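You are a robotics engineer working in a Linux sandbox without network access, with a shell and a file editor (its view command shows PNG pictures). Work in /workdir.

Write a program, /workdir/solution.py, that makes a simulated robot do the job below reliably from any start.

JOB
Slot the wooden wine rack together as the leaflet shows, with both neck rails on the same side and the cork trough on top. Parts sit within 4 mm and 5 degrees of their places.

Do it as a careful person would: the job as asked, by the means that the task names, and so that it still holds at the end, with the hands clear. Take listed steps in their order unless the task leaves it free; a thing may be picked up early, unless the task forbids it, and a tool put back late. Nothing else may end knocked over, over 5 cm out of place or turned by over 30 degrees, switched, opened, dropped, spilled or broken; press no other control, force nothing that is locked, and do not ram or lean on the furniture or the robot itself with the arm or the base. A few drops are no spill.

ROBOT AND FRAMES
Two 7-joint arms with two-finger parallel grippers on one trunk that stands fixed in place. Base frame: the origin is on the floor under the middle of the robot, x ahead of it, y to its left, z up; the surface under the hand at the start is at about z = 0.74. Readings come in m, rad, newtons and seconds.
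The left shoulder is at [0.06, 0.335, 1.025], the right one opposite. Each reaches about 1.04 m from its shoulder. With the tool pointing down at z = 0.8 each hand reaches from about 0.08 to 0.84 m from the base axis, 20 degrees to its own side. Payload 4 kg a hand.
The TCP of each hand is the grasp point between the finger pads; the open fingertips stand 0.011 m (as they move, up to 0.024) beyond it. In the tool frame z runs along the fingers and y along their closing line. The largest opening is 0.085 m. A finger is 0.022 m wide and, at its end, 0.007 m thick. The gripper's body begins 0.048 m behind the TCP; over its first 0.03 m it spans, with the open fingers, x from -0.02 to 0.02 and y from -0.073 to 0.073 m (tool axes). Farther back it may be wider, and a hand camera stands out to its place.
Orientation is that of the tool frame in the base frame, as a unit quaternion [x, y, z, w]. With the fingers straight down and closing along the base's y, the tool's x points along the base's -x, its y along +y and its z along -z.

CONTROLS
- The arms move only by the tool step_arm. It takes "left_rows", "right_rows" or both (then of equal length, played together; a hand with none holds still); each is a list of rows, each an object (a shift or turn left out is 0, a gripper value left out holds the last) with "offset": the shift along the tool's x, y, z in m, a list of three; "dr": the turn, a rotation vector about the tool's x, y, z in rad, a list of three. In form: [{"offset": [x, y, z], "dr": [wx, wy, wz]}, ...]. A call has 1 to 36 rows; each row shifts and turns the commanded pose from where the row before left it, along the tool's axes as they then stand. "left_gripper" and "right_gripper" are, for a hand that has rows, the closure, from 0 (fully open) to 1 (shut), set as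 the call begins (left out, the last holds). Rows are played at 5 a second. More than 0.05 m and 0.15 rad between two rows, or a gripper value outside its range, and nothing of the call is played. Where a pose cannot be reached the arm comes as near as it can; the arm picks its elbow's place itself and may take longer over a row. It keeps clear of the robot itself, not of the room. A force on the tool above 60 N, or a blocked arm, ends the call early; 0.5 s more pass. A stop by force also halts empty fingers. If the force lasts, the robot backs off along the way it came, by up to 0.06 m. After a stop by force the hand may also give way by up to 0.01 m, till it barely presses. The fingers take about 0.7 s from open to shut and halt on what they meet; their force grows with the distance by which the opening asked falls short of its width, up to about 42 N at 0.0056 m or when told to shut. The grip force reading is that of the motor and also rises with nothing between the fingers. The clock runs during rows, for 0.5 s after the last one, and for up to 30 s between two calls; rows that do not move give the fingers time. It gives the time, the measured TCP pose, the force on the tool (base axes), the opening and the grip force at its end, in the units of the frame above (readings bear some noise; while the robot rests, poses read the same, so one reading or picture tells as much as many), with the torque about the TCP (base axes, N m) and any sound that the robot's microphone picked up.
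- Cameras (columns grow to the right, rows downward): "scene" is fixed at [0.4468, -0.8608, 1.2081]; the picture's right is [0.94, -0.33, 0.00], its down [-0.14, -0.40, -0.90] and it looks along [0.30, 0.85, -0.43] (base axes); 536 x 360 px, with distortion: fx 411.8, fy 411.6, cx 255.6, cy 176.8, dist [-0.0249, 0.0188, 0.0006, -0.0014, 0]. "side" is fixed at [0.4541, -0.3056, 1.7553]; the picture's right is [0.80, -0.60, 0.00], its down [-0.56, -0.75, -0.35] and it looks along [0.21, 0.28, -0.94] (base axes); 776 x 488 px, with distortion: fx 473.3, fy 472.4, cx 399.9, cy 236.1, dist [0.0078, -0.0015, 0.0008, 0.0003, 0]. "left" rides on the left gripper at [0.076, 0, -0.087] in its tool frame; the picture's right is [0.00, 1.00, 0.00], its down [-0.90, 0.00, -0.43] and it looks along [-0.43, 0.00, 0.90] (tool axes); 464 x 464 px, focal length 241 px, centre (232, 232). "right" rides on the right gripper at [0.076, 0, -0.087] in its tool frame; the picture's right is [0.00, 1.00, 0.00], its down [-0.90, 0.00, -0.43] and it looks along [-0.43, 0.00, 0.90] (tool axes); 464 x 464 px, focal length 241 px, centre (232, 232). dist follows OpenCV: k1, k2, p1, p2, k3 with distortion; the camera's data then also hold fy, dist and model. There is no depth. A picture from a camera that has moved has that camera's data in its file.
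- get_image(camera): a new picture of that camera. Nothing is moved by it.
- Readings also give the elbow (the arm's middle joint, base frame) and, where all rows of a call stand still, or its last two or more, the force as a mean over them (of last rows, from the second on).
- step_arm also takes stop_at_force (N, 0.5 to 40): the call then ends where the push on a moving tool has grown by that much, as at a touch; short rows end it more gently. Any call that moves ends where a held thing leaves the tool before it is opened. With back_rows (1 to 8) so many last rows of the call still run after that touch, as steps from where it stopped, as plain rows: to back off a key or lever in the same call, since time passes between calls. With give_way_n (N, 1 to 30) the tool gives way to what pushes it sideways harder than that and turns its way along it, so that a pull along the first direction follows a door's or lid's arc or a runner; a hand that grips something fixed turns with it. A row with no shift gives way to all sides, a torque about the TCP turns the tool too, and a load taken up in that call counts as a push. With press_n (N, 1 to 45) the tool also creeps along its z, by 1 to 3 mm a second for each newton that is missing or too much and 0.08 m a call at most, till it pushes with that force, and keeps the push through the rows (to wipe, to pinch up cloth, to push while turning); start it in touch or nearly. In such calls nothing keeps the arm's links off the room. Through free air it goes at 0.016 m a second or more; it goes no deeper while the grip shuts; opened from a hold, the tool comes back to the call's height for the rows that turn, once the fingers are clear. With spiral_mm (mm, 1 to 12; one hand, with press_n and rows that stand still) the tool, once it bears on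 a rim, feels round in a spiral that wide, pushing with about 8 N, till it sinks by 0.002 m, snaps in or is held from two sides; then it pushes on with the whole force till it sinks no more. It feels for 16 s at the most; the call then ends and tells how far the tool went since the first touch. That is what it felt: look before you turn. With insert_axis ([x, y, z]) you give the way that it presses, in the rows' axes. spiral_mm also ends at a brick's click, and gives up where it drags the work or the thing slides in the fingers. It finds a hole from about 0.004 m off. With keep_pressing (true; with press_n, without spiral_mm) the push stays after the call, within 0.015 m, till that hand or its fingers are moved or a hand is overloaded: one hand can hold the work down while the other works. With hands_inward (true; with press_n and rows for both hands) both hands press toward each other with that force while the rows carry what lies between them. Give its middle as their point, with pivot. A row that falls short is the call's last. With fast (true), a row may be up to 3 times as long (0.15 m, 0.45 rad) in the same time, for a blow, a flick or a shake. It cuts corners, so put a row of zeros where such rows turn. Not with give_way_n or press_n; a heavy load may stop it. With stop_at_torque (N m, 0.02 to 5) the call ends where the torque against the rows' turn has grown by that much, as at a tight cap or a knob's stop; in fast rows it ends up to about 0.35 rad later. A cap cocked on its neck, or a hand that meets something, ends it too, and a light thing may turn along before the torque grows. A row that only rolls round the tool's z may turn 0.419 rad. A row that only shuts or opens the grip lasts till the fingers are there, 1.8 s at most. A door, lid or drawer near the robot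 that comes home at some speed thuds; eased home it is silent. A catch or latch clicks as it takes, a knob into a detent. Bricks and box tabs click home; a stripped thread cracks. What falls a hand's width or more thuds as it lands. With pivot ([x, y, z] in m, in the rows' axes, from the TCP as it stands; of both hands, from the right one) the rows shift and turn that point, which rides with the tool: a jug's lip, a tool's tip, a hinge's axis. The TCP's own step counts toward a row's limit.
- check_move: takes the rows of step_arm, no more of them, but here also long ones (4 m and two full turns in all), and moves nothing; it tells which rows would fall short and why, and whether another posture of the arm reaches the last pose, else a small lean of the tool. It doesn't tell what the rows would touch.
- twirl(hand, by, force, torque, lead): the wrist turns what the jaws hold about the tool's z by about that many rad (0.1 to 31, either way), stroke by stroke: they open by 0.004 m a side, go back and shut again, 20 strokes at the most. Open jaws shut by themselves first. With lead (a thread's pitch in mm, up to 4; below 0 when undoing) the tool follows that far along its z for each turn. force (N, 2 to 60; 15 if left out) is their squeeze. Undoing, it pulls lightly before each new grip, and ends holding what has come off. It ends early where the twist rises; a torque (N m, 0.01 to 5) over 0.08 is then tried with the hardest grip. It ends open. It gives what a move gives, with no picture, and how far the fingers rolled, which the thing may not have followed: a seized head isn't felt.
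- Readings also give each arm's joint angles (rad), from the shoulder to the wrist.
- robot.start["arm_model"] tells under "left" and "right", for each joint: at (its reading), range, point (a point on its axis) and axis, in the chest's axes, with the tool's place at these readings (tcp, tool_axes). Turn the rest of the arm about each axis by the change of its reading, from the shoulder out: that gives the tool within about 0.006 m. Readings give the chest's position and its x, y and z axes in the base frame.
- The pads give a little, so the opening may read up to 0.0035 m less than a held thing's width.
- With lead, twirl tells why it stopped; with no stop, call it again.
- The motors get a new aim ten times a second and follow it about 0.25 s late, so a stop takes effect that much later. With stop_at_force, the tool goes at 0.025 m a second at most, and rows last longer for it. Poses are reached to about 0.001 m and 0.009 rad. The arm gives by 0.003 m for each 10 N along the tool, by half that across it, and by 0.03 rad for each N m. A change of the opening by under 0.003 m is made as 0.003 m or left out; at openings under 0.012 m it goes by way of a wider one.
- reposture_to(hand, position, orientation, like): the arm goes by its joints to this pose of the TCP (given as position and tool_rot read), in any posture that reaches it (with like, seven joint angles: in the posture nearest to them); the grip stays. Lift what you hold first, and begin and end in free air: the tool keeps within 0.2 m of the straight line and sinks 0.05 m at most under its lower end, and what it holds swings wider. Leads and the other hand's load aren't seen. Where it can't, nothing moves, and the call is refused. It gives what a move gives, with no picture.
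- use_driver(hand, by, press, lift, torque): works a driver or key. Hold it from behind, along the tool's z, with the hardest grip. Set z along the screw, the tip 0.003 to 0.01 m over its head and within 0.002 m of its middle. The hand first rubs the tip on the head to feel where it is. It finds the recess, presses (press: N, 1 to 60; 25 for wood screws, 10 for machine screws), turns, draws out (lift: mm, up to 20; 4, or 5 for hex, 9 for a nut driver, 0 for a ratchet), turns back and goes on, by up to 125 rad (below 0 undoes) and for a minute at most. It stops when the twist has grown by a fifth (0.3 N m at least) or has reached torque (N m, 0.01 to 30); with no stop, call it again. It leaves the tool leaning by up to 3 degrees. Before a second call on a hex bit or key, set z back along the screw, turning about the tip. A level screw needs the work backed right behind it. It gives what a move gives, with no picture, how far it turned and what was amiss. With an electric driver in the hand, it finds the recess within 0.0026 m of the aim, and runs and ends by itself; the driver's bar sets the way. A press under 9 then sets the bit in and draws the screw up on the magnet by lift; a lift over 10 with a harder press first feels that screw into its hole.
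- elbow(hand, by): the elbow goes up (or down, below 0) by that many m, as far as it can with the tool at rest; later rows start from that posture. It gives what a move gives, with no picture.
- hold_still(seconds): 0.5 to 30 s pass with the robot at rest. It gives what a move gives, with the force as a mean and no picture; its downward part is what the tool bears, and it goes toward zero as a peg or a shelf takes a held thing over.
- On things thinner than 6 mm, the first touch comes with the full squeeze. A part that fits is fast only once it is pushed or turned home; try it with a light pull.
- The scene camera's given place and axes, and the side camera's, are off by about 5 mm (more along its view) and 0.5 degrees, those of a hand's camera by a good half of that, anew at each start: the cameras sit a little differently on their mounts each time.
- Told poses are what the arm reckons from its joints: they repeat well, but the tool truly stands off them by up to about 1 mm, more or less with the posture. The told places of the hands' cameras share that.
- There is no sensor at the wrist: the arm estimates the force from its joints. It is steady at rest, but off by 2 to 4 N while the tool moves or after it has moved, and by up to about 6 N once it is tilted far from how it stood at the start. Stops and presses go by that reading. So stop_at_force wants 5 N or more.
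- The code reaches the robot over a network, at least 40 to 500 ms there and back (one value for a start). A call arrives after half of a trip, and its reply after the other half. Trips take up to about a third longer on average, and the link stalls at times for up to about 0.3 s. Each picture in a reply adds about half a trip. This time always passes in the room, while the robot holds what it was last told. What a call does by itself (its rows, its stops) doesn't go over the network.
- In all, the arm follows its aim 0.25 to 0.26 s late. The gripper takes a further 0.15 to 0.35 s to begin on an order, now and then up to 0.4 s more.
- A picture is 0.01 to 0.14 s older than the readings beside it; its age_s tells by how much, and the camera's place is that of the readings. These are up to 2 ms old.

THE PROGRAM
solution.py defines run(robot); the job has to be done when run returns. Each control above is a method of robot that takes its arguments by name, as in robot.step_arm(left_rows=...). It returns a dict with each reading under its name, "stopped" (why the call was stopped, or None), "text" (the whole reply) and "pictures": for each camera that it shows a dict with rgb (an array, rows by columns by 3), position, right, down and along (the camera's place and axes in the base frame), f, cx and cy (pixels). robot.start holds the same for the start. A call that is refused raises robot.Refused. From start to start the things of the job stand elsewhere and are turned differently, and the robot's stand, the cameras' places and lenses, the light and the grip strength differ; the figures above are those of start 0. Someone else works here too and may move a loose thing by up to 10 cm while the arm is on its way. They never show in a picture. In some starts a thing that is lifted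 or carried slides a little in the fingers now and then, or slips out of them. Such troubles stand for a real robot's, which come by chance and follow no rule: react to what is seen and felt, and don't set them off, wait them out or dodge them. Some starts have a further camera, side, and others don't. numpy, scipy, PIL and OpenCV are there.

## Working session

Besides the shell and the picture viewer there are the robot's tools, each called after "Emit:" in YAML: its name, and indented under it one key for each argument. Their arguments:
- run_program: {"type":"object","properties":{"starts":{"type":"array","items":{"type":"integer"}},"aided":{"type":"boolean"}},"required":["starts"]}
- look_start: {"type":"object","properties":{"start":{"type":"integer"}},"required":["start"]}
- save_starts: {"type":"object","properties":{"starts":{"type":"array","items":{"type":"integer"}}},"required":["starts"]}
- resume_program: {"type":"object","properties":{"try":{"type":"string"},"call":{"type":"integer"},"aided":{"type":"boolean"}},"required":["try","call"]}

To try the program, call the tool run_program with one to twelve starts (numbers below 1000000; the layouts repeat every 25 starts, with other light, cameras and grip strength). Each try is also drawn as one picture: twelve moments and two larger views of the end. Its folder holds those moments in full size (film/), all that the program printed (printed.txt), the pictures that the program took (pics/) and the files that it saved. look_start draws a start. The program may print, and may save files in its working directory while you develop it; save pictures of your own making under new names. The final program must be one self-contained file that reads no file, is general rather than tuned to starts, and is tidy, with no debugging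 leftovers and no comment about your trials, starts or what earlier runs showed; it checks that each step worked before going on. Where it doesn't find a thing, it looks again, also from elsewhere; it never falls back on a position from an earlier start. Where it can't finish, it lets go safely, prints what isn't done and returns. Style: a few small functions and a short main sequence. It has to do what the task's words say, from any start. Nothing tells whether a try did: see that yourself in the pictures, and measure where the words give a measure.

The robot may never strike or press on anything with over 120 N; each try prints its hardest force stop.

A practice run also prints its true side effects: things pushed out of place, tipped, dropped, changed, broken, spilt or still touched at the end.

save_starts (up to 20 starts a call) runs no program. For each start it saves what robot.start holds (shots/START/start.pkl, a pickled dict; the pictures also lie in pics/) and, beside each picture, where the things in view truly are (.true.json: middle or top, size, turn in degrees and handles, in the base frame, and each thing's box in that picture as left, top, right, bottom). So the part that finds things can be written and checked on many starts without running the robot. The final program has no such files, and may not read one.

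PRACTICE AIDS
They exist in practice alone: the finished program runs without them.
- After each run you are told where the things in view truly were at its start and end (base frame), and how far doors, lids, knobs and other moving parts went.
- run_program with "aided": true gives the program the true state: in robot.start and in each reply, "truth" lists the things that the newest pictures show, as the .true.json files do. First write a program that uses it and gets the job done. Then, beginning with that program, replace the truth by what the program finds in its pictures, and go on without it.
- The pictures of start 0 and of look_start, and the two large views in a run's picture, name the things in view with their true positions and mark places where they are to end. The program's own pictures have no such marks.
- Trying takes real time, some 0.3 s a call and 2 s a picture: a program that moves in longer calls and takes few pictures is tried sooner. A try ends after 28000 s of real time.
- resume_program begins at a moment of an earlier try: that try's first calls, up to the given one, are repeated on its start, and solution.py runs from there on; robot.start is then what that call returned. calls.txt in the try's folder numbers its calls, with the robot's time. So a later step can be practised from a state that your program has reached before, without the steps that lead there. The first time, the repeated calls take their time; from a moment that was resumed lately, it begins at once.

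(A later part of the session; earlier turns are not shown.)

```bash
cd /workdir; ls; ls dev dev/src runs | head -100; wc -l dev/src/*
```

```text
dev
pics
runs
shots
solution.py
start0
dev:
build.py
collect.py
dry.py
exp.py
lib.py
rect.py
replay.py
sets.py
src
src_old2
state.py
t1.py
t2.py
t3.py
t4.py
t5.py

dev/src:
a_geometry.py
b_vision.py
c_search.py
d_arms.py
e_plan.py
f_task.py
z_dev.py

runs:
003_start0
004_start0
005_start11
005_start13
005_start14
005_start17
005_start23
005_start31
005_start33
005_start44
005_start49
005_start7
006_start0
007_start0
008_start0
009_start0
009_start13
009_start7
010_start1
010_start10
010_start12
010_start15
010_start16
010_start2
010_start3
010_start4
010_start5
010_start6
010_start8
010_start9
011_start117
011_start7
  269 dev/src/a_geometry.py
  142 dev/src/b_vision.py
  193 dev/src/c_search.py
  127 dev/src/d_arms.py
  161 dev/src/e_plan.py
  255 dev/src/f_task.py
   43 dev/src/z_dev.py
 1190 total
```

```bash
cd /workdir; cat dev/src/a_geometry.py dev/src/b_vision.py
```

```text
"""Slots the wooden wine rack together.

The parts are found by fitting their edges to the hand cameras' pictures. The plinth is set
askew between the other parts, so that its rails point to the left arm and its sides to the
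right one. Each part is then picked up, measured together with the rack from both hands,
lowered into its notches and checked.
"""
import itertools
from collections import namedtuple
from contextlib import suppress
from functools import lru_cache

import cv2
import numpy as np
from scipy.spatial import cKDTree
from scipy.spatial.transform import Rotation

HANDS = ("left", "right")
OTHER = {"left": "right", "right": "left"}
UP, QUARTER = np.array([0.0, 0.0, 1.0]), np.pi / 2
TABLE_Z, BOARD_Z = 0.740, 0.749
FULL_OPENING, FINGER = 0.0853, 0.022
THICK, SLOT, SLOT_DEPTH, CHAMFER = 0.012, 0.0132, 0.012, 0.002
RAIL_AT, SIDE_AT, TROUGH_NOTCH, TROUGH_DEPTH = 0.085, 0.100, 0.0512, 0.008


# ------------------------------------------------------------------ frames

def frame(position=(0, 0, 0), turn=(0, 0, 0)):
    pose = np.eye(4)
    pose[:3, :3] = Rotation.from_rotvec(turn).as_matrix()
    pose[:3, 3] = position
    return pose


def frames(positions, rotations):
    poses = np.tile(np.eye(4), (len(positions), 1, 1))
    poses[:, :3, :3], poses[:, :3, 3] = rotations.as_matrix(), positions
    return poses


def inverse(pose):
    return np.linalg.inv(pose)


def carry(pose, points):
    return np.asarray(points) @ pose[:3, :3].T + pose[:3, 3]


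def step_between(a, b):
    """Shift and turn from pose a to pose b, in a's axes."""
    step = inverse(a) @ b
    return np.r_[step[:3, 3], Rotation.from_matrix(step[:3, :3]).as_rotvec()]


def gap(a, b):
    step = step_between(a, b)
    return np.linalg.norm(step[:3]), np.linalg.norm(step[3:])


def between(a, b, share):
    step = step_between(a, b) * share
    return a @ frame(step[:3], step[3:])


def shifted(pose, shift):
    return frame(shift) @ pose


def raised(pose, height):
    return shifted(pose, height * UP)


def backed(tool, distance):
    return tool @ frame((0, 0, -distance))


def heading(pose):
    return np.arctan2(pose[1, 0], pose[0, 0])


def level(position, yaw):
    return frame(position, yaw * UP)


def tool_pose(position, yaw, tilt):
    """Fingers down, then tilted forward along yaw (degrees), with the camera on the upper side."""
    return level(position, np.radians(yaw)) @ frame(turn=(0, -np.radians(tilt), 0)) @ frame(turn=(np.pi, 0, 0))


HALF_TURN = level((0, 0, 0), np.pi)


# ------------------------------------------------------------------ shapes

class Solid:
    """A union of prisms: outlines in the x-z plane, each drawn out from y0 to y1."""

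    def __init__(self, prisms):
        self.prisms = [(np.array(outline, float), y0, y1) for outline, y0, y1 in prisms]
        corners = np.array([(x, y, z) for outline, *ys in self.prisms for x, z in outline for y in ys])
        self.low, self.high = corners.min(0), corners.max(0)
        self.boxes = [(np.insert(outline.min(0), 1, y0), np.insert(outline.max(0), 1, y1))
                      for outline, y0, y1 in self.prisms]

    def blocks(self, points, eye):
        """Which of the lines from the points to the eye pass through the solid."""
        rays = eye - points
        rays[np.abs(rays) < 1e-9] = 1e-9
        hidden = np.zeros(len(points), bool)
        for (outline, _, _), (low, high) in zip(self.prisms, self.boxes):
            ends = np.sort([(low - points) / rays, (high - points) / rays], axis=0)
            enter, leave = np.maximum(ends[0].max(1) - 1e-6, 0), np.minimum(ends[1].min(1) + 1e-6, 1)
            near = np.flatnonzero((enter < leave) & ~hidden)
            if len(near):
                run = crossings(outline, points[near][:, ::2], rays[near][:, ::2])
                ahead = run > enter[near, None]
                hidden[near] = (ahead.sum(1) % 2 == 1) | (ahead & (run < leave[near, None])).any(1)
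        return hidden

    def holds(self, points):
        inside = np.zeros(len(points), bool)
        for outline, y0, y1 in self.prisms:
            near = np.flatnonzero((points[:, 1] > y0) & (points[:, 1] < y1))
            run = crossings(outline, points[near][:, ::2], np.tile([0.37, 0.93], (len(near), 1)))
            inside[near] |= (run > 0).sum(1) % 2 == 1
        return inside

    def distance(self, points):
        """From each point to the nearest prism's box; below 0 inside it."""
        beyond = np.array([np.maximum(low - points, points - high) for low, high in self.boxes])
        return (np.linalg.norm(np.maximum(beyond, 0), axis=-1) + np.minimum(beyond.max(-1), 0)).min(0)

    def edge_points(self, spacing):
        """Points along the prisms' edges, with the edges' directions."""
        points, tangents = [], []
        for outline, y0, y1 in self.prisms:
            for before, a, b in zip(np.roll(outline, 1, 0), outline, np.roll(outline, -1, 0)):
                lines = [((a[0], y, a[1]), (b[0], y, b[1])) for y in (y0, y1)]
                if (a - before) @ (b - a) < 0.85 * np.linalg.norm(a - before) * np.linalg.norm(b - a):
                    lines.append(((a[0], y0, a[1]), (a[0], y1, a[1])))
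                for start, end in np.array(lines):
                    length = np.linalg.norm(end - start)
                    count = max(1, round(length / spacing))
                    points.append(start + np.outer((np.arange(count) + 0.5) / count, end - start))
                    tangents.append(np.tile((end - start) / length, (count, 1)))
        return np.vstack(points), np.vstack(tangents)


def crossings(outline, starts, rays):
    """How far along each ray it crosses each side of the outline (-1 where it doesn't)."""
    offset = outline[None] - starts[:, None]
    beside = offset[..., 0] * rays[:, None, 1] - offset[..., 1] * rays[:, None, 0]
    ahead = (offset * rays[:, None]).sum(2) / (rays ** 2).sum(1)[:, None]
    beside_next, ahead_next = np.roll(beside, -1, 1), np.roll(ahead, -1, 1)
    crossed = (beside > 0) != (beside_next > 0)
    share = beside / np.where(crossed, beside - beside_next, 1)
    return np.where(crossed, ahead + share * (ahead_next - ahead), -1)


class Shape(Solid):
    """A kind of part, with the edges that a camera can see on it."""

    def __init__(self, prisms):
        super().__init__(prisms)
        points, tangents = self.edge_points(0.003)
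        across = np.cross(tangents, (0.3, 0.5, 0.8))
        across /= np.linalg.norm(across, axis=1)[:, None]
        angles = np.linspace(0, 2 * np.pi, 24, endpoint=False)
        ring = np.cos(angles)[:, None, None] * across + np.sin(angles)[:, None, None] * np.cross(tangents, across)
        filled = self.holds((points + 0.0004 * ring).reshape(-1, 3)).reshape(24, -1)
        outward = -(ring * filled[..., None]).sum(0)
        real = (np.abs(filled.mean(0) - 0.5) > 0.1) & (filled.mean(0) < 0.9)
        self.points, self.tangents = points[real], tangents[real]
        self.outward = outward[real] / np.linalg.norm(outward[real], axis=1)[:, None]
        lengthwise = np.abs(self.tangents[:, 0]) > 0.95
        self.landmarks = np.concatenate([np.random.default_rng(0).choice(np.flatnonzero(group), 40, replace=False)
                                         for group in (lengthwise, ~lengthwise)])


def notch(x, width=SLOT, depth=SLOT_DEPTH):
    half = [(width / 2 + CHAMFER, 0), (width / 2, CHAMFER), (width / 2, depth)]
    return [(x - a, d) for a, d in half] + [(x + a, d) for a, d in half[::-1]]


def scallop(x, width, depth):
    radius = (width ** 2 / 4 + depth ** 2) / (2 * depth)
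    angles = np.linspace(-1, 1, 11) * np.arcsin(width / 2 / radius)
    return [(x + radius * np.sin(a), radius * np.cos(a) - radius + depth) for a in angles]


def plank(length, height, top=(), bottom=(), middle=0.0):
    """An outline with cuts, given as (x, depth) from left to right, in its top and bottom."""
    ends = [(-length / 2, 0)], [(length / 2, 0)]
    return ([(x, middle + height / 2 - d) for x, d in [*ends[0], *top, *ends[1]]]
            + [(x, middle - height / 2 + d) for x, d in [*ends[0], *bottom, *ends[1]][::-1]])


def slotted(length, height, slots_at, cuts):
    left, right = notch(-slots_at), notch(slots_at)
    return Shape([(plank(length, height, left + cuts + right, left + right), -THICK / 2, THICK / 2)])


BAR = plank(0.210, 0.034, notch(-RAIL_AT) + notch(RAIL_AT))
TRAY = plank(0.236, 0.024, [(-0.113, 0), (-0.113, 0.017), (0.113, 0.017), (0.113, 0)])
SHAPES = {
    "plinth": Shape([(BAR, -0.106, -0.094), (BAR, 0.094, 0.106),
                     (plank(0.140, 0.009, middle=-0.0125), -0.094, 0.094)]),
    "neck rail": slotted(0.240, 0.060, SIDE_AT, scallop(-0.046, 0.0325, 0.013) + scallop(0.046, 0.0325, 0.013)),
    "belly rail": slotted(0.240, 0.060, SIDE_AT, scallop(-0.046, 0.0725, 0.024) + scallop(0.046, 0.0725, 0.024)),
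    "side": slotted(0.210, 0.112, RAIL_AT, notch(0, TROUGH_NOTCH, TROUGH_DEPTH)),
    "trough": Shape([(plank(0.236, 0.024), -0.025, -0.020), (plank(0.236, 0.024), 0.020, 0.025),
                     (TRAY, -0.020, 0.020)]),
    "rail holder": Shape([(plank(0.100, 0.012), -0.0127, -0.007), (plank(0.100, 0.012), 0.007, 0.0127)]),
    "side holder": Shape([(plank(0.130, 0.016), -0.0127, -0.007), (plank(0.130, 0.016), 0.007, 0.0127)]),
}
KIT = {"plinth": 1, "side": 4, "neck rail": 2, "belly rail": 2, "trough": 1}
RAIL_Z, SIDE_Z, TIER, TROUGH_Z = 0.023, 0.085, 0.124, 0.269
STEPS = [(kind, level((x, y, z + lift), yaw)) for lift in (0, TIER) for kind, x, y, z, yaw in (
    ("neck rail", RAIL_AT, 0, RAIL_Z, QUARTER), ("belly rail", -RAIL_AT, 0, RAIL_Z, QUARTER),
    ("side", 0, -SIDE_AT, SIDE_Z, 0), ("side", 0, SIDE_AT, SIDE_Z, 0))] + [("trough", level((0, 0, TROUGH_Z), QUARTER))]
HAND_AXES = level((0, 0, 0), np.pi / 2)


def fingertip(opening):
    """How far the fingertips stand beyond the TCP."""
    return np.sqrt(0.0575 ** 2 - (opening / 2 - 0.0057) ** 2) - 0.033


@lru_cache
def hand_solid(opening, camera=True):
    """The gripper, the wrist and the camera, in HAND_AXES of the tool frame (x along the closing line)."""
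    pad, tip, crank = opening / 2, fingertip(opening), -0.063 - 0.28 * opening
    knuckle = tip - 0.0445
    finger = [(pad, knuckle), (pad, tip), (pad + 0.007, tip), (pad + 0.013, knuckle + 0.007)]
    inner_link = [(pad + 0.001, knuckle + 0.005), (pad + 0.013, knuckle + 0.005), (0.020, -0.078), (0.007, -0.078)]
    outer_link = [(pad + 0.007, knuckle + 0.009), (pad + 0.029, knuckle - 0.003), (0.063 + 0.1 * opening, crank + 0.002),
                  (0.063 + 0.1 * opening, crank - 0.008), (0.030, -0.092), (0.015, -0.078)]
    prisms = [([(side * x, z) for x, z in outline], -width, width) for side in (-1, 1)
              for outline, width in ((finger, FINGER / 2), (inner_link, 0.0195), (outer_link, 0.0135))]
    prisms += [(plank(0.050, 0.040, middle=-0.097), -0.096, -0.056)] * camera
    return Solid(prisms + [(plank(0.045, 0.030, middle=-0.063), -0.020, 0.020),
                           (plank(0.075, 0.080, middle=-0.115), -0.0375, 0.0375),
                           (plank(0.030, 0.033, middle=-0.100), 0.030, 0.054),
                           (plank(0.090, 0.220, middle=-0.245), -0.045, 0.045)])


Obstacle = namedtuple("Obstacle", "shape pose")


def hand_at(tool, opening, camera=True):
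    return Obstacle(hand_solid(opening, camera), tool @ HAND_AXES)


class Part:
    def __init__(self, kind, pose):
        self.kind, self.shape, self.pose = kind, SHAPES[kind], pose

    @property
    def centre(self):
        return self.pose[:3, 3]

    @property
    def points(self):
        return carry(self.pose, self.shape.points)

    @property
    def upright(self):
        return self.pose[2, 2] > 0.999


# ------------------------------------------------------------------ fitting edges in pictures

class Unknown:
    """A pose that a fit may change, with how far it is likely to be off (m and rad, in its axes)."""

    def __init__(self, pose, spread):
        self.pose, self.prior, self.spread = pose, pose, np.array(spread, float)


def spread(shift, turn):
    return [shift] * 3 + [turn] * 3


class View:
    """A hand camera's picture, with the camera's pose and the hands that may be in the way."""

    def __init__(self, picture, mount, hands):
        self.told = frame(picture["position"])
        self.told[:3, :3] = Rotation.from_matrix(
            np.column_stack([picture[axis] for axis in ("right", "down", "along")])).as_matrix()
        self.image = (picture["rgb"].astype(np.float32) + 40) ** 2
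        self.focal, self.centre = picture["f"], np.array([picture["cx"], picture["cy"]]) - 0.5
        self.mount, self.hands = mount, hands
        self.wobble = Unknown(np.eye(4), spread(0.0006, 0.0015))

    @property
    def pose(self):
        return self.told @ self.mount.pose @ self.wobble.pose

    def project(self, points):
        local = carry(inverse(self.pose), points)
        return self.centre + self.focal * local[..., :2] / np.maximum(local[..., 2:], 0.01)

    def sees(self, points, parts=()):
        pixels = self.project(points)
        seen = ((pixels > 4) & (pixels < np.array(self.image.shape[1::-1]) - 5)).all(1)
        for thing in [*self.hands, *parts]:
            index, to_local = np.flatnonzero(seen), inverse(thing.pose)
            seen[index] = ~thing.shape.blocks(carry(to_local, points[index]), carry(to_local, self.pose[:3, 3]))
        return seen

    def edges_of(self, part, parts):
        """The part's visible edge points (in its own frame), their pixels and their normals."""
        shape = part.shape
        seen = self.sees(carry(part.pose, shape.points + 0.0003 * shape.outward), parts)
        points, tangents = shape.points[seen], shape.tangents[seen]
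        pixels = self.project(carry(part.pose, points))
        along = self.project(carry(part.pose, points + 0.003 * tangents)) - pixels
        length = np.linalg.norm(along, axis=1) + 1e-9
        normals = along[:, ::-1] * (-1, 1) / length[:, None]
        keep = length > 0.7
        return points[keep], pixels[keep], normals[keep]

    def steps_near(self, pixels, normals, reach):
        """The three strongest colour steps along each normal: their offsets and strengths."""
        offsets = np.arange(-reach - 1.5, reach + 1.6, 0.5)
        line = pixels[:, None] + offsets[None, :, None] * normals[:, None]
        colours = sum(cv2.remap(self.image, (line + side * normals[:, None, ::-1] * (-1, 1)).astype(np.float32),
                                None, cv2.INTER_LINEAR, borderMode=cv2.BORDER_REPLICATE) for side in (-1.2, 0, 1.2))
        slope = np.linalg.norm(colours[:, 3:] + colours[:, 2:-1] - colours[:, 1:-2] - colours[:, :-3], axis=2)
        before, here, after = slope[:, :-2], slope[:, 1:-1], slope[:, 2:]
        brightness = (colours[:, 2:-3] + colours[:, 3:-2]).mean(2)
        peaks = np.where((here > before) & (here >= after), here, 0) / (2 * brightness)
        places = offsets[2:-3] + 0.25 + 0.25 * (before - after) / np.minimum(before - 2 * here + after, -1e-6)
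        best = np.argsort(-peaks, axis=1)[:, :3]
        return np.take_along_axis(places, best, 1), np.take_along_axis(peaks, best, 1)


def crowded(pixels, normals):
    """Edge points that have a second edge running so close by that the two blur into one."""
    a, b = cKDTree(pixels).query_pairs(4.0, output_type="ndarray").T
    apart = np.abs(((pixels[a] - pixels[b]) * normals[a]).sum(1))
    close = (apart > 0.6) & (apart < 2.2) & (np.abs((normals[a] * normals[b]).sum(1)) > 0.93)
    return np.isin(np.arange(len(pixels)), np.r_[a[close], b[close]])


def match_edges(view, part, parts, reach):
    points, pixels, normals = view.edges_of(part, parts)
    if len(points) < 5:
        return None
    offsets, strengths = view.steps_near(pixels, normals, reach)
    trust = np.clip((strengths - 0.02) / 0.10, 0, 1) * (strengths / (strengths[:, :1] + 1e-6)) ** 0.5
    trust *= np.where(crowded(pixels, normals), 0.15, 1)[:, None]
    return points, normals, (pixels * normals).sum(1)[:, None] + offsets, trust


def edge_equations(view, part, body, match, scale):
    """Weighted residuals and their slopes by the body's pose and by the camera's."""
    points, normals, found, trust = match
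    to_camera = inverse(view.pose)
    local = carry(to_camera @ part.pose, points)
    ray = local[:, :2] / local[:, 2:]
    misses = found - ((view.centre + view.focal * ray) * normals).sum(1)[:, None]
    weights = trust / (1 + (misses / scale) ** 2) ** 2
    chosen = np.arange(len(points)), weights.argmax(1)
    slope = view.focal / local[:, 2:] * np.c_[normals, -(ray * normals).sum(1)]
    in_body = slope @ (to_camera @ body.pose)[:3, :3]
    by_body = np.c_[in_body, np.cross(carry(inverse(body.pose) @ part.pose, points), in_body)]
    return misses[chosen], weights[chosen], by_body, -np.c_[slope, np.cross(local, slope)]


def fit(views, groups, others=(), reaches=(6, 4, 2.5), cameras=()):
    """Moves each group of parts, as one body, till its edges lie on those of the pictures.

    groups holds pairs of a list of parts and the spread of its pose. others only hide things.
    cameras are those of the views' wobbles and mounts that are to be fitted along."""
    bodies = [Unknown(parts[0].pose, group_spread) for parts, group_spread in groups]
    members = [(part, body, inverse(body.pose) @ part.pose) for (parts, _), body in zip(groups, bodies) for part in parts]
    everything = list({*others, *(part for part, _, _ in members)})
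    unknowns = bodies + list(cameras)
    columns = {unknown: 6 * i + np.arange(6) for i, unknown in enumerate(unknowns)}
    for reach in reaches:
        matches = [(view, part, body, match_edges(view, part, everything, reach)) for view in views for part, body, _ in members]
        for scale in reach * np.array([0.7, 0.5, 0.4, 0.3]):
            stiffness = np.concatenate([unknown.spread for unknown in unknowns]) ** -2.0
            normal = np.diag(stiffness)
            pull = -stiffness * np.concatenate([step_between(u.prior, u.pose) for u in unknowns])
            for view, part, body, match in matches:
                if match:
                    misses, weights, by_body, by_camera = edge_equations(view, part, body, match, scale)
                    moved = [u for u in (body, view.wobble, view.mount) if u in columns]
                    slopes = np.hstack([by_body, by_camera, by_camera][:len(moved)])
                    index = np.concatenate([columns[u] for u in moved])
                    normal[np.ix_(index, index)] += slopes.T @ (weights[:, None] * slopes)
                    pull[index] += slopes.T @ (weights * misses)
            for unknown, step in zip(unknowns, np.linalg.solve(normal, pull).reshape(-1, 6)):
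                unknown.pose = unknown.pose @ frame(step[:3], step[3:])
            for part, body, place in members:
                part.pose = body.pose @ place


def agreement(views, part, others=()):
    """The share of the part's visible edges that the pictures show, and how many points that rests on."""
    hits = []
    for view in views:
        _, pixels, normals = view.edges_of(part, list({part, *others}))
        if len(pixels):
            offsets, strengths = view.steps_near(pixels, normals, 2.5)
            hits += list(((np.abs(offsets) < 1.0) & (strengths > np.maximum(0.05, 0.4 * strengths[:, :1]))).any(1))
    return (np.mean(hits) if hits else 0.0), len(hits)
```

```bash
cd /workdir; cat dev/src/c_search.py dev/src/d_arms.py
```

```text
# ------------------------------------------------------------------ searching for parts

RANDOM = np.random.default_rng(0)
RESTING = [0.01, 0.01, 0.0003, 0.001, 0.001, 0.05]
ANY_WAY = spread(0.01, 0.1)


def edge_field(view, known):
    """Each pixel's edge direction, as the cosine and sine of twice its angle, where nothing known explains it."""
    smooth = cv2.GaussianBlur(np.log(view.image) / 16, (0, 0), 0.7)
    field = ((cv2.Sobel(smooth, -1, 0, 1) - 1j * cv2.Sobel(smooth, -1, 1, 0)) ** 2).sum(2)
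    field /= np.abs(field) + 0.04 ** 2
    grid = np.mgrid[2:field.shape[0]:4, 2:field.shape[1]:4].T.swapaxes(0, 1)[..., ::-1]
    rays = np.c_[(grid.reshape(-1, 2) - view.centre) / view.focal, np.ones(grid.size // 2)]
    free = view.sees(carry(view.pose, 0.2 * rays)).reshape(grid.shape[:2])
    free = cv2.resize(cv2.erode(free.astype(np.float32), None), field.shape[::-1])
    for part in known:
        _, pixels, normals = view.edges_of(part, known)
        strokes = pixels[:, None] + np.array([[-1.5], [1.5]]) * normals[:, None, ::-1] * (-1, 1)
        cv2.polylines(free, np.round(strokes).astype(np.int32), False, 0, 3)
    return np.dstack([field.real * free, field.imag * free]).astype(np.float32)


def edge_scores(view, field, shape, poses):
    """How well the shape's lengthwise edges, and its other ones, follow the picture's in each of the poses."""
    pick = shape.landmarks
    points, tangents, outward = (a[pick].T.astype(np.float32) for a in (shape.points, shape.tangents, shape.outward))
    local = (inverse(view.pose) @ poses).astype(np.float32)
    turns, places = np.ascontiguousarray(local[:, :3, :3].swapaxes(0, 1)), local[:, :3, 3].T[..., None]
    x, y, z = turns @ points + places
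    dx, dy, dz = turns @ tangents
    eye = -(turns * places).sum(0)
    facing = eye @ outward - (points * outward).sum(0) > -0.5 * z
    z = np.maximum(z, 0.01)
    x, y = x / z, y / z
    dx, dy = dx - x * dz, dy - y * dz
    focal, (column, row) = np.float32(view.focal), view.centre.astype(np.float32)
    found = cv2.remap(field, focal * x + column, focal * y + row, cv2.INTER_NEAREST)
    along = found[..., 0] * (dx * dx - dy * dy) + found[..., 1] * 2 * dx * dy
    return (facing * along / (dx * dx + dy * dy + 0.02)).reshape(len(poses), 2, -1).sum(2)


def jiggled(poses, sizes):
    steps = RANDOM.normal(size=(len(poses), 6)) * sizes
    return poses @ frames(steps[:, :3], Rotation.from_rotvec(steps[:, 3:]))


def likely_poses(views, known, shape, poses, freedom):
    """Lets the best of the guessed poses climb towards the pictures' edges, ever more sharply."""
    plain = [edge_field(view, known) for view in views]
    sizes = np.r_[np.ones(3), 1 / np.hypot(np.roll(shape.high, 1), np.roll(shape.high, 2))] * freedom

    def scores(poses):
        both = np.vstack([sum(edge_scores(view, field, shape, poses[i:i + 1000]) for view, field in zip(views, fields))
                          for i in range(0, len(poses), 1000)])
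        return both.min(1) + 0.1 * both.sum(1)

    for blur, keep, rounds in (3.0, 3000, 12), (2.0, 1000, 25), (1.2, 300, 40):
        fields = [cv2.GaussianBlur(field, (0, 0), blur) - cv2.GaussianBlur(field, (0, 0), 4 * blur) for field in plain]
        best = scores(poses)
        order = np.argsort(-best)[:keep]
        poses, best = poses[order], best[order]
        for _ in range(rounds):
            tried = jiggled(poses, 0.001 * blur * sizes)
            new = scores(tried)
            poses[new > best], best = tried[new > best], np.maximum(best, new)
    return poses[np.argsort(-best)]


def alike(a, b, shift, turn):
    """Whether two poses of a part are about the same; every part looks the same turned end for end."""
    return np.linalg.norm(a[:3, 3] - b[:3, 3]) < shift and min(gap(a, b)[1], gap(a, b @ HALF_TURN)[1]) < turn


def overlap(part, other):
    return other.shape.holds(carry(inverse(other.pose) @ part.pose, part.shape.points - 0.003 * part.shape.outward)).sum() > 5


def mixed(count, *choices):
    """Random numbers, each from one of several normal distributions (mean, size)."""
    draws = np.array([mean + size * RANDOM.normal(size=count) for mean, size in choices])
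    return draws[RANDOM.integers(len(choices), size=count), np.arange(count)]


def standing_guesses(shape, count=100000):
    """Random poses in which the shape stands anywhere in front of the robot."""
    places = np.c_[RANDOM.uniform((0.55, -0.65), (0.90, 0.50), (count, 2)), np.full(count, BOARD_Z - shape.low[2])]
    return frames(places, Rotation.from_euler("z", mixed(count, (0, 0.06), (0, 2))[:, None]))


def fallen_guesses(part, count=200000):
    """Random poses in which a lost part may have come to rest, most of them near its last place."""
    yaw = heading(part.pose) + mixed(count, (0, 0.05), (0, 0.2), (0, 2))
    pitch = mixed(count, (0, 0), (0, 0.02), (0, 0.25))
    roll = mixed(count, (0, 0), (0, 0.6), (0, 2), (QUARTER, 0.2), (-QUARTER, 0.2))
    turns = Rotation.from_euler("ZYX", np.c_[yaw, pitch, roll])
    drop = max(part.points[:, 2].min() - BOARD_Z, 0.06)
    lowest = BOARD_Z + mixed(count, (0, 0), (0, 0), (0.003, 0.009), (0.003, 0.009), (0.6 * drop, 0.4 * drop))
    places = part.centre[:2] + mixed(count, (0.03, 0), (0.07, 0))[:, None] * RANDOM.normal(size=(count, 2))
    return frames(np.c_[places, lowest + np.abs(turns.as_matrix()[:, 2]) @ part.shape.high], turns)


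def evidence(views, part, others):
    share, points = agreement(views, part, others)
    return (share - 0.4) * np.sqrt(points)


def candidates(views, known, kind, guesses, freedom):
    """Parts of this kind, or of the other kind of rail, fitted to the edges that the known things leave over."""
    found, seen = [], []
    for pose in likely_poses(views, known, SHAPES[kind], guesses, np.array(freedom) > 0.005):
        if len(found) < 6 and not any(alike(pose, other, 0.006, 0.12) for other in seen):
            seen.append(pose)
            if not any(overlap(Part(kind, pose), other) for other in known):
                found.append(Part(kind, pose))
                fit(views, [(found[-1:], freedom)], known, reaches=(5, 4, 3, 2.5))
    return [Part(twin, part.pose) for part in found for twin in KIT if twin[-4:] == kind[-4:]]


# ------------------------------------------------------------------ what is known of the work

class Scene:
    """The parts that have been found, the holders they came in, and the parts that went missing."""

    def __init__(self):
        self.parts, self.holders, self.lost = [], [], []

    def around(self, *parts):
        return [other for other in self.parts + self.holders if other not in parts]

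    def of_kind(self, kind):
        return [part for part in self.parts if part.kind == kind]

    def missing(self):
        return [kind for kind, count in KIT.items() if len(self.of_kind(kind)) < count]

    @property
    def plinth(self):
        return self.of_kind("plinth")[0]

    def seated(self, kind, place):
        return [part for plinth in self.of_kind("plinth") for part in self.of_kind(kind)
                if alike(part.pose, plinth.pose @ place, 0.003, 0.05)]

    def rack(self, without=None):
        seated = [part for step in STEPS for part in self.seated(*step) if part is not without]
        return self.of_kind("plinth") + seated

    def lose(self, part):
        if part in self.parts:
            self.parts.remove(part)
            self.lost.append(part)

    def refit(self, views, cameras):
        """Fits the known parts to the pictures, and gives up those that aren't there."""
        rack = self.rack()
        groups = [[part] for part in self.parts if part not in rack] + [rack] * bool(rack)
        if groups:
            fit(views, [(group, RESTING if group[0].upright else ANY_WAY) for group in groups], self.holders, cameras=cameras)
        for part, (share, points) in [(part, agreement(views, part, self.around())) for part in self.parts]:
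            if share < 0.6 and points > 100:
                self.lose(part)

    def search(self, views, freedom):
        """Adds those of the missing parts that the pictures clearly show."""
        found = []
        for kind in self.missing():
            fallen = [fallen_guesses(part) for part in self.lost if part.kind == kind and freedom is ANY_WAY]
            guesses = np.concatenate([standing_guesses(SHAPES[kind])] + fallen[-2:])
            found += candidates(views, self.around(), kind, guesses, freedom)
        for part in sorted(found, key=lambda part: -evidence(views, part, self.around())):
            if (part.kind in self.missing() and evidence(views, part, self.around()) > 4
                    and not any(overlap(part, other) for other in self.around())):
                self.parts.append(part)

    def update(self, views, mounts):
        """The first pictures, where all parts still stand, also calibrate the cameras' mounts."""
        first = not self.holders
        cameras = [view.wobble for view in views] + (mounts if first else [])
        self.refit(views, cameras)
        for freedom in (RESTING, RESTING, ANY_WAY) if first else (ANY_WAY, ANY_WAY):
            if self.missing():
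                self.search(views, freedom)
                self.refit(views, cameras)
        self.lost = [part for part in self.lost if part.kind in self.missing()]

    def note_holders(self):
        for part in self.parts:
            kind = part.kind[-4:] + " holder"
            if kind in SHAPES and part.upright:
                self.holders.append(Part(kind, level((*part.centre[:2], BOARD_Z + SHAPES[kind].high[2]), heading(part.pose))))


# ------------------------------------------------------------------ the arms

SHOULDERS = {"left": np.array([0.06, 0.335, 1.025]), "right": np.array([0.06, -0.335, 1.025])}
WRIST, CAMERA = np.array([0, 0, -0.31]), np.array([0.076, 0, -0.087])
UPPER_ARM, FOREARM = 0.421, 0.314
REST = {"left": tool_pose((0.58, 0.30, 1.18), 0, 20), "right": tool_pose((0.58, -0.42, 1.18), 0, 20)}
EASY_JOINTS = [0, 0.3, 0, 1.5, 0, 1.1, 0]


def elbow_up(hand, tool):
    """Where the elbow is at its highest for this tool pose, and the normal of the arm's plane."""
    wrist = carry(tool, WRIST) - SHOULDERS[hand]
    reach, across = np.linalg.norm(wrist), np.cross(UP, wrist) / np.linalg.norm(wrist[:2])
    along = (UPPER_ARM ** 2 - FOREARM ** 2 + reach ** 2) / (2 * reach)
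    height = np.sqrt(max(UPPER_ARM ** 2 - along ** 2, 0))
    return SHOULDERS[hand] + (along * wrist + height * np.cross(wrist, across)) / reach, across


def ease(hand, tool):
    """Below 0 where the arm is stretched or folded up, or its wrist overbent or wound up; small where the wrist is straight."""
    elbow, across = elbow_up(hand, tool)
    wrist = carry(tool, WRIST)
    reach, forearm = np.linalg.norm(wrist - SHOULDERS[hand]), (wrist - elbow) / np.linalg.norm(wrist - elbow)
    bend, camera_side = tool[:3, 2] @ np.cross(across, forearm), tool[:3, 0] @ (np.cross(across, UP) + UP)
    return min(UPPER_ARM + FOREARM - 0.01 - reach, reach - 0.31, elbow[0] - SHOULDERS[hand][0],
               0.05 * max(bend + 0.4, 0.1) ** 2, 0.1 * (tool[:3, 2] @ forearm + 0.3), 0.1 * (camera_side + 0.55))


def poses_along(start, path, stride):
    poses = [start]
    for goal in path:
        origin = poses[-1]
        shift, turn = gap(origin, goal)
        count = max(1, int(np.ceil(max(shift, 0.3 * turn) / stride - 1e-6)))
        poses += [between(origin, goal, (i + 1) / count) for i in range(count)]
    return poses


def rows_through(poses):
    steps = [step_between(a, b) for a, b in zip(poses, poses[1:])]
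    return [{"offset": step[:3].tolist(), "dr": step[3:].tolist()} for step in steps]


def closure(opening):
    return float(np.clip(1 - opening / FULL_OPENING, 0, 1))


class Arms:
    """The robot's two hands, their commanded poses and their cameras."""

    def __init__(self, robot):
        self.robot, self.reading = robot, robot.start
        self.aims = {hand: self.pose(hand) for hand in HANDS}
        self.mounts = {hand: Unknown(np.eye(4), spread(0.003, 0.006)) for hand in HANDS}

    def pose(self, hand):
        return frame(self.reading[hand + "_position"], Rotation.from_quat(self.reading[hand + "_tool_rot"]).as_rotvec())

    def opening(self, hand):
        return self.reading[hand + "_opening"]

    def move(self, hand, path, stride=0.04, opening=None, force=None):
        """Goes through the poses of the path, stride a row; tells whether the tool got to its end."""
        poses = poses_along(self.aims[hand], path, stride)
        options = {} if force is None else {"stop_at_force": force}
        if opening is not None:
            options[hand + "_gripper"] = closure(opening)
        for first in range(0, len(poses) - 1, 35):
            leg = poses[first:first + 36]
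            self.reading = self.robot.step_arm(**{hand + "_rows": rows_through(leg + leg[-1:])}, **options)
            shift, turn = gap(leg[-1], self.pose(hand))
            if self.reading["stopped"] or shift > 0.006 or turn > 0.04:
                self.aims[hand] = self.pose(hand)
                return False
            self.aims[hand] = between(leg[-1], self.pose(hand), 0.25)
        return True

    def grip(self, hand, opening):
        self.reading = self.robot.step_arm(**{hand + "_rows": [{}], hand + "_gripper": closure(opening)})

    def tuck_elbow(self, hand):
        """Turning the tool swings the elbow out towards the room; this brings it back up."""
        highest = elbow_up(hand, self.pose(hand))[0]
        if abs(self.reading[hand + "_elbow"][1]) > max(abs(highest[1]) + 0.06, 0.38):
            self.reading = self.robot.elbow(hand=hand, by=float(highest[2] - self.reading[hand + "_elbow"][2]))
            self.aims[hand] = self.pose(hand)

    def unwind(self, hand):
        """Goes to the rest pose by the joints, which leaves them all far from their ends."""
        self.reading = self.robot.reposture_to(hand=hand, position=REST[hand][:3, 3].tolist(), like=EASY_JOINTS,
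                                               orientation=Rotation.from_matrix(REST[hand][:3, :3]).as_quat().tolist())
        self.aims[hand] = self.pose(hand)

    def look(self, hand):
        picture = self.robot.get_image(camera=hand)["pictures"][hand]
        return View(picture, self.mounts[hand], [hand_at(self.pose(h), self.opening(h), h != hand) for h in HANDS])


# ------------------------------------------------------------------ keeping clear

@lru_cache
def hand_points(opening):
    """Points on the gripper, the wrist and the camera, in the tool frame."""
    return carry(HAND_AXES, hand_solid(opening).edge_points(0.008)[0])


def swept(points, poses):
    return np.vstack([carry(pose, points) for pose in poses])


def clearance(points, parts, floor=BOARD_Z):
    """How near the points come to the parts or to the surface under them."""
    return min([points[:, 2].min() - floor] + [part.shape.distance(carry(inverse(part.pose), points)).min() for part in parts])


def hands_apart(a, b):
    """The room between two hands at these tool poses, each taken as a thick rod with a camera on it."""
    rod = np.vstack([np.outer(np.linspace(0.1, 1, 8), WRIST), CAMERA * (0.6, 1, 1)])
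    return cKDTree(carry(a, rod)).query(carry(b, rod))[0].min() - 0.13


def looking_at(target, yaw, tilt, distance):
    """The tool pose that shows the target in the free, upper part of its camera's picture."""
    tool = tool_pose((0, 0, 0), yaw, tilt)
    return shifted(tool, target - carry(tool, CAMERA + (0, 0, distance)))
```

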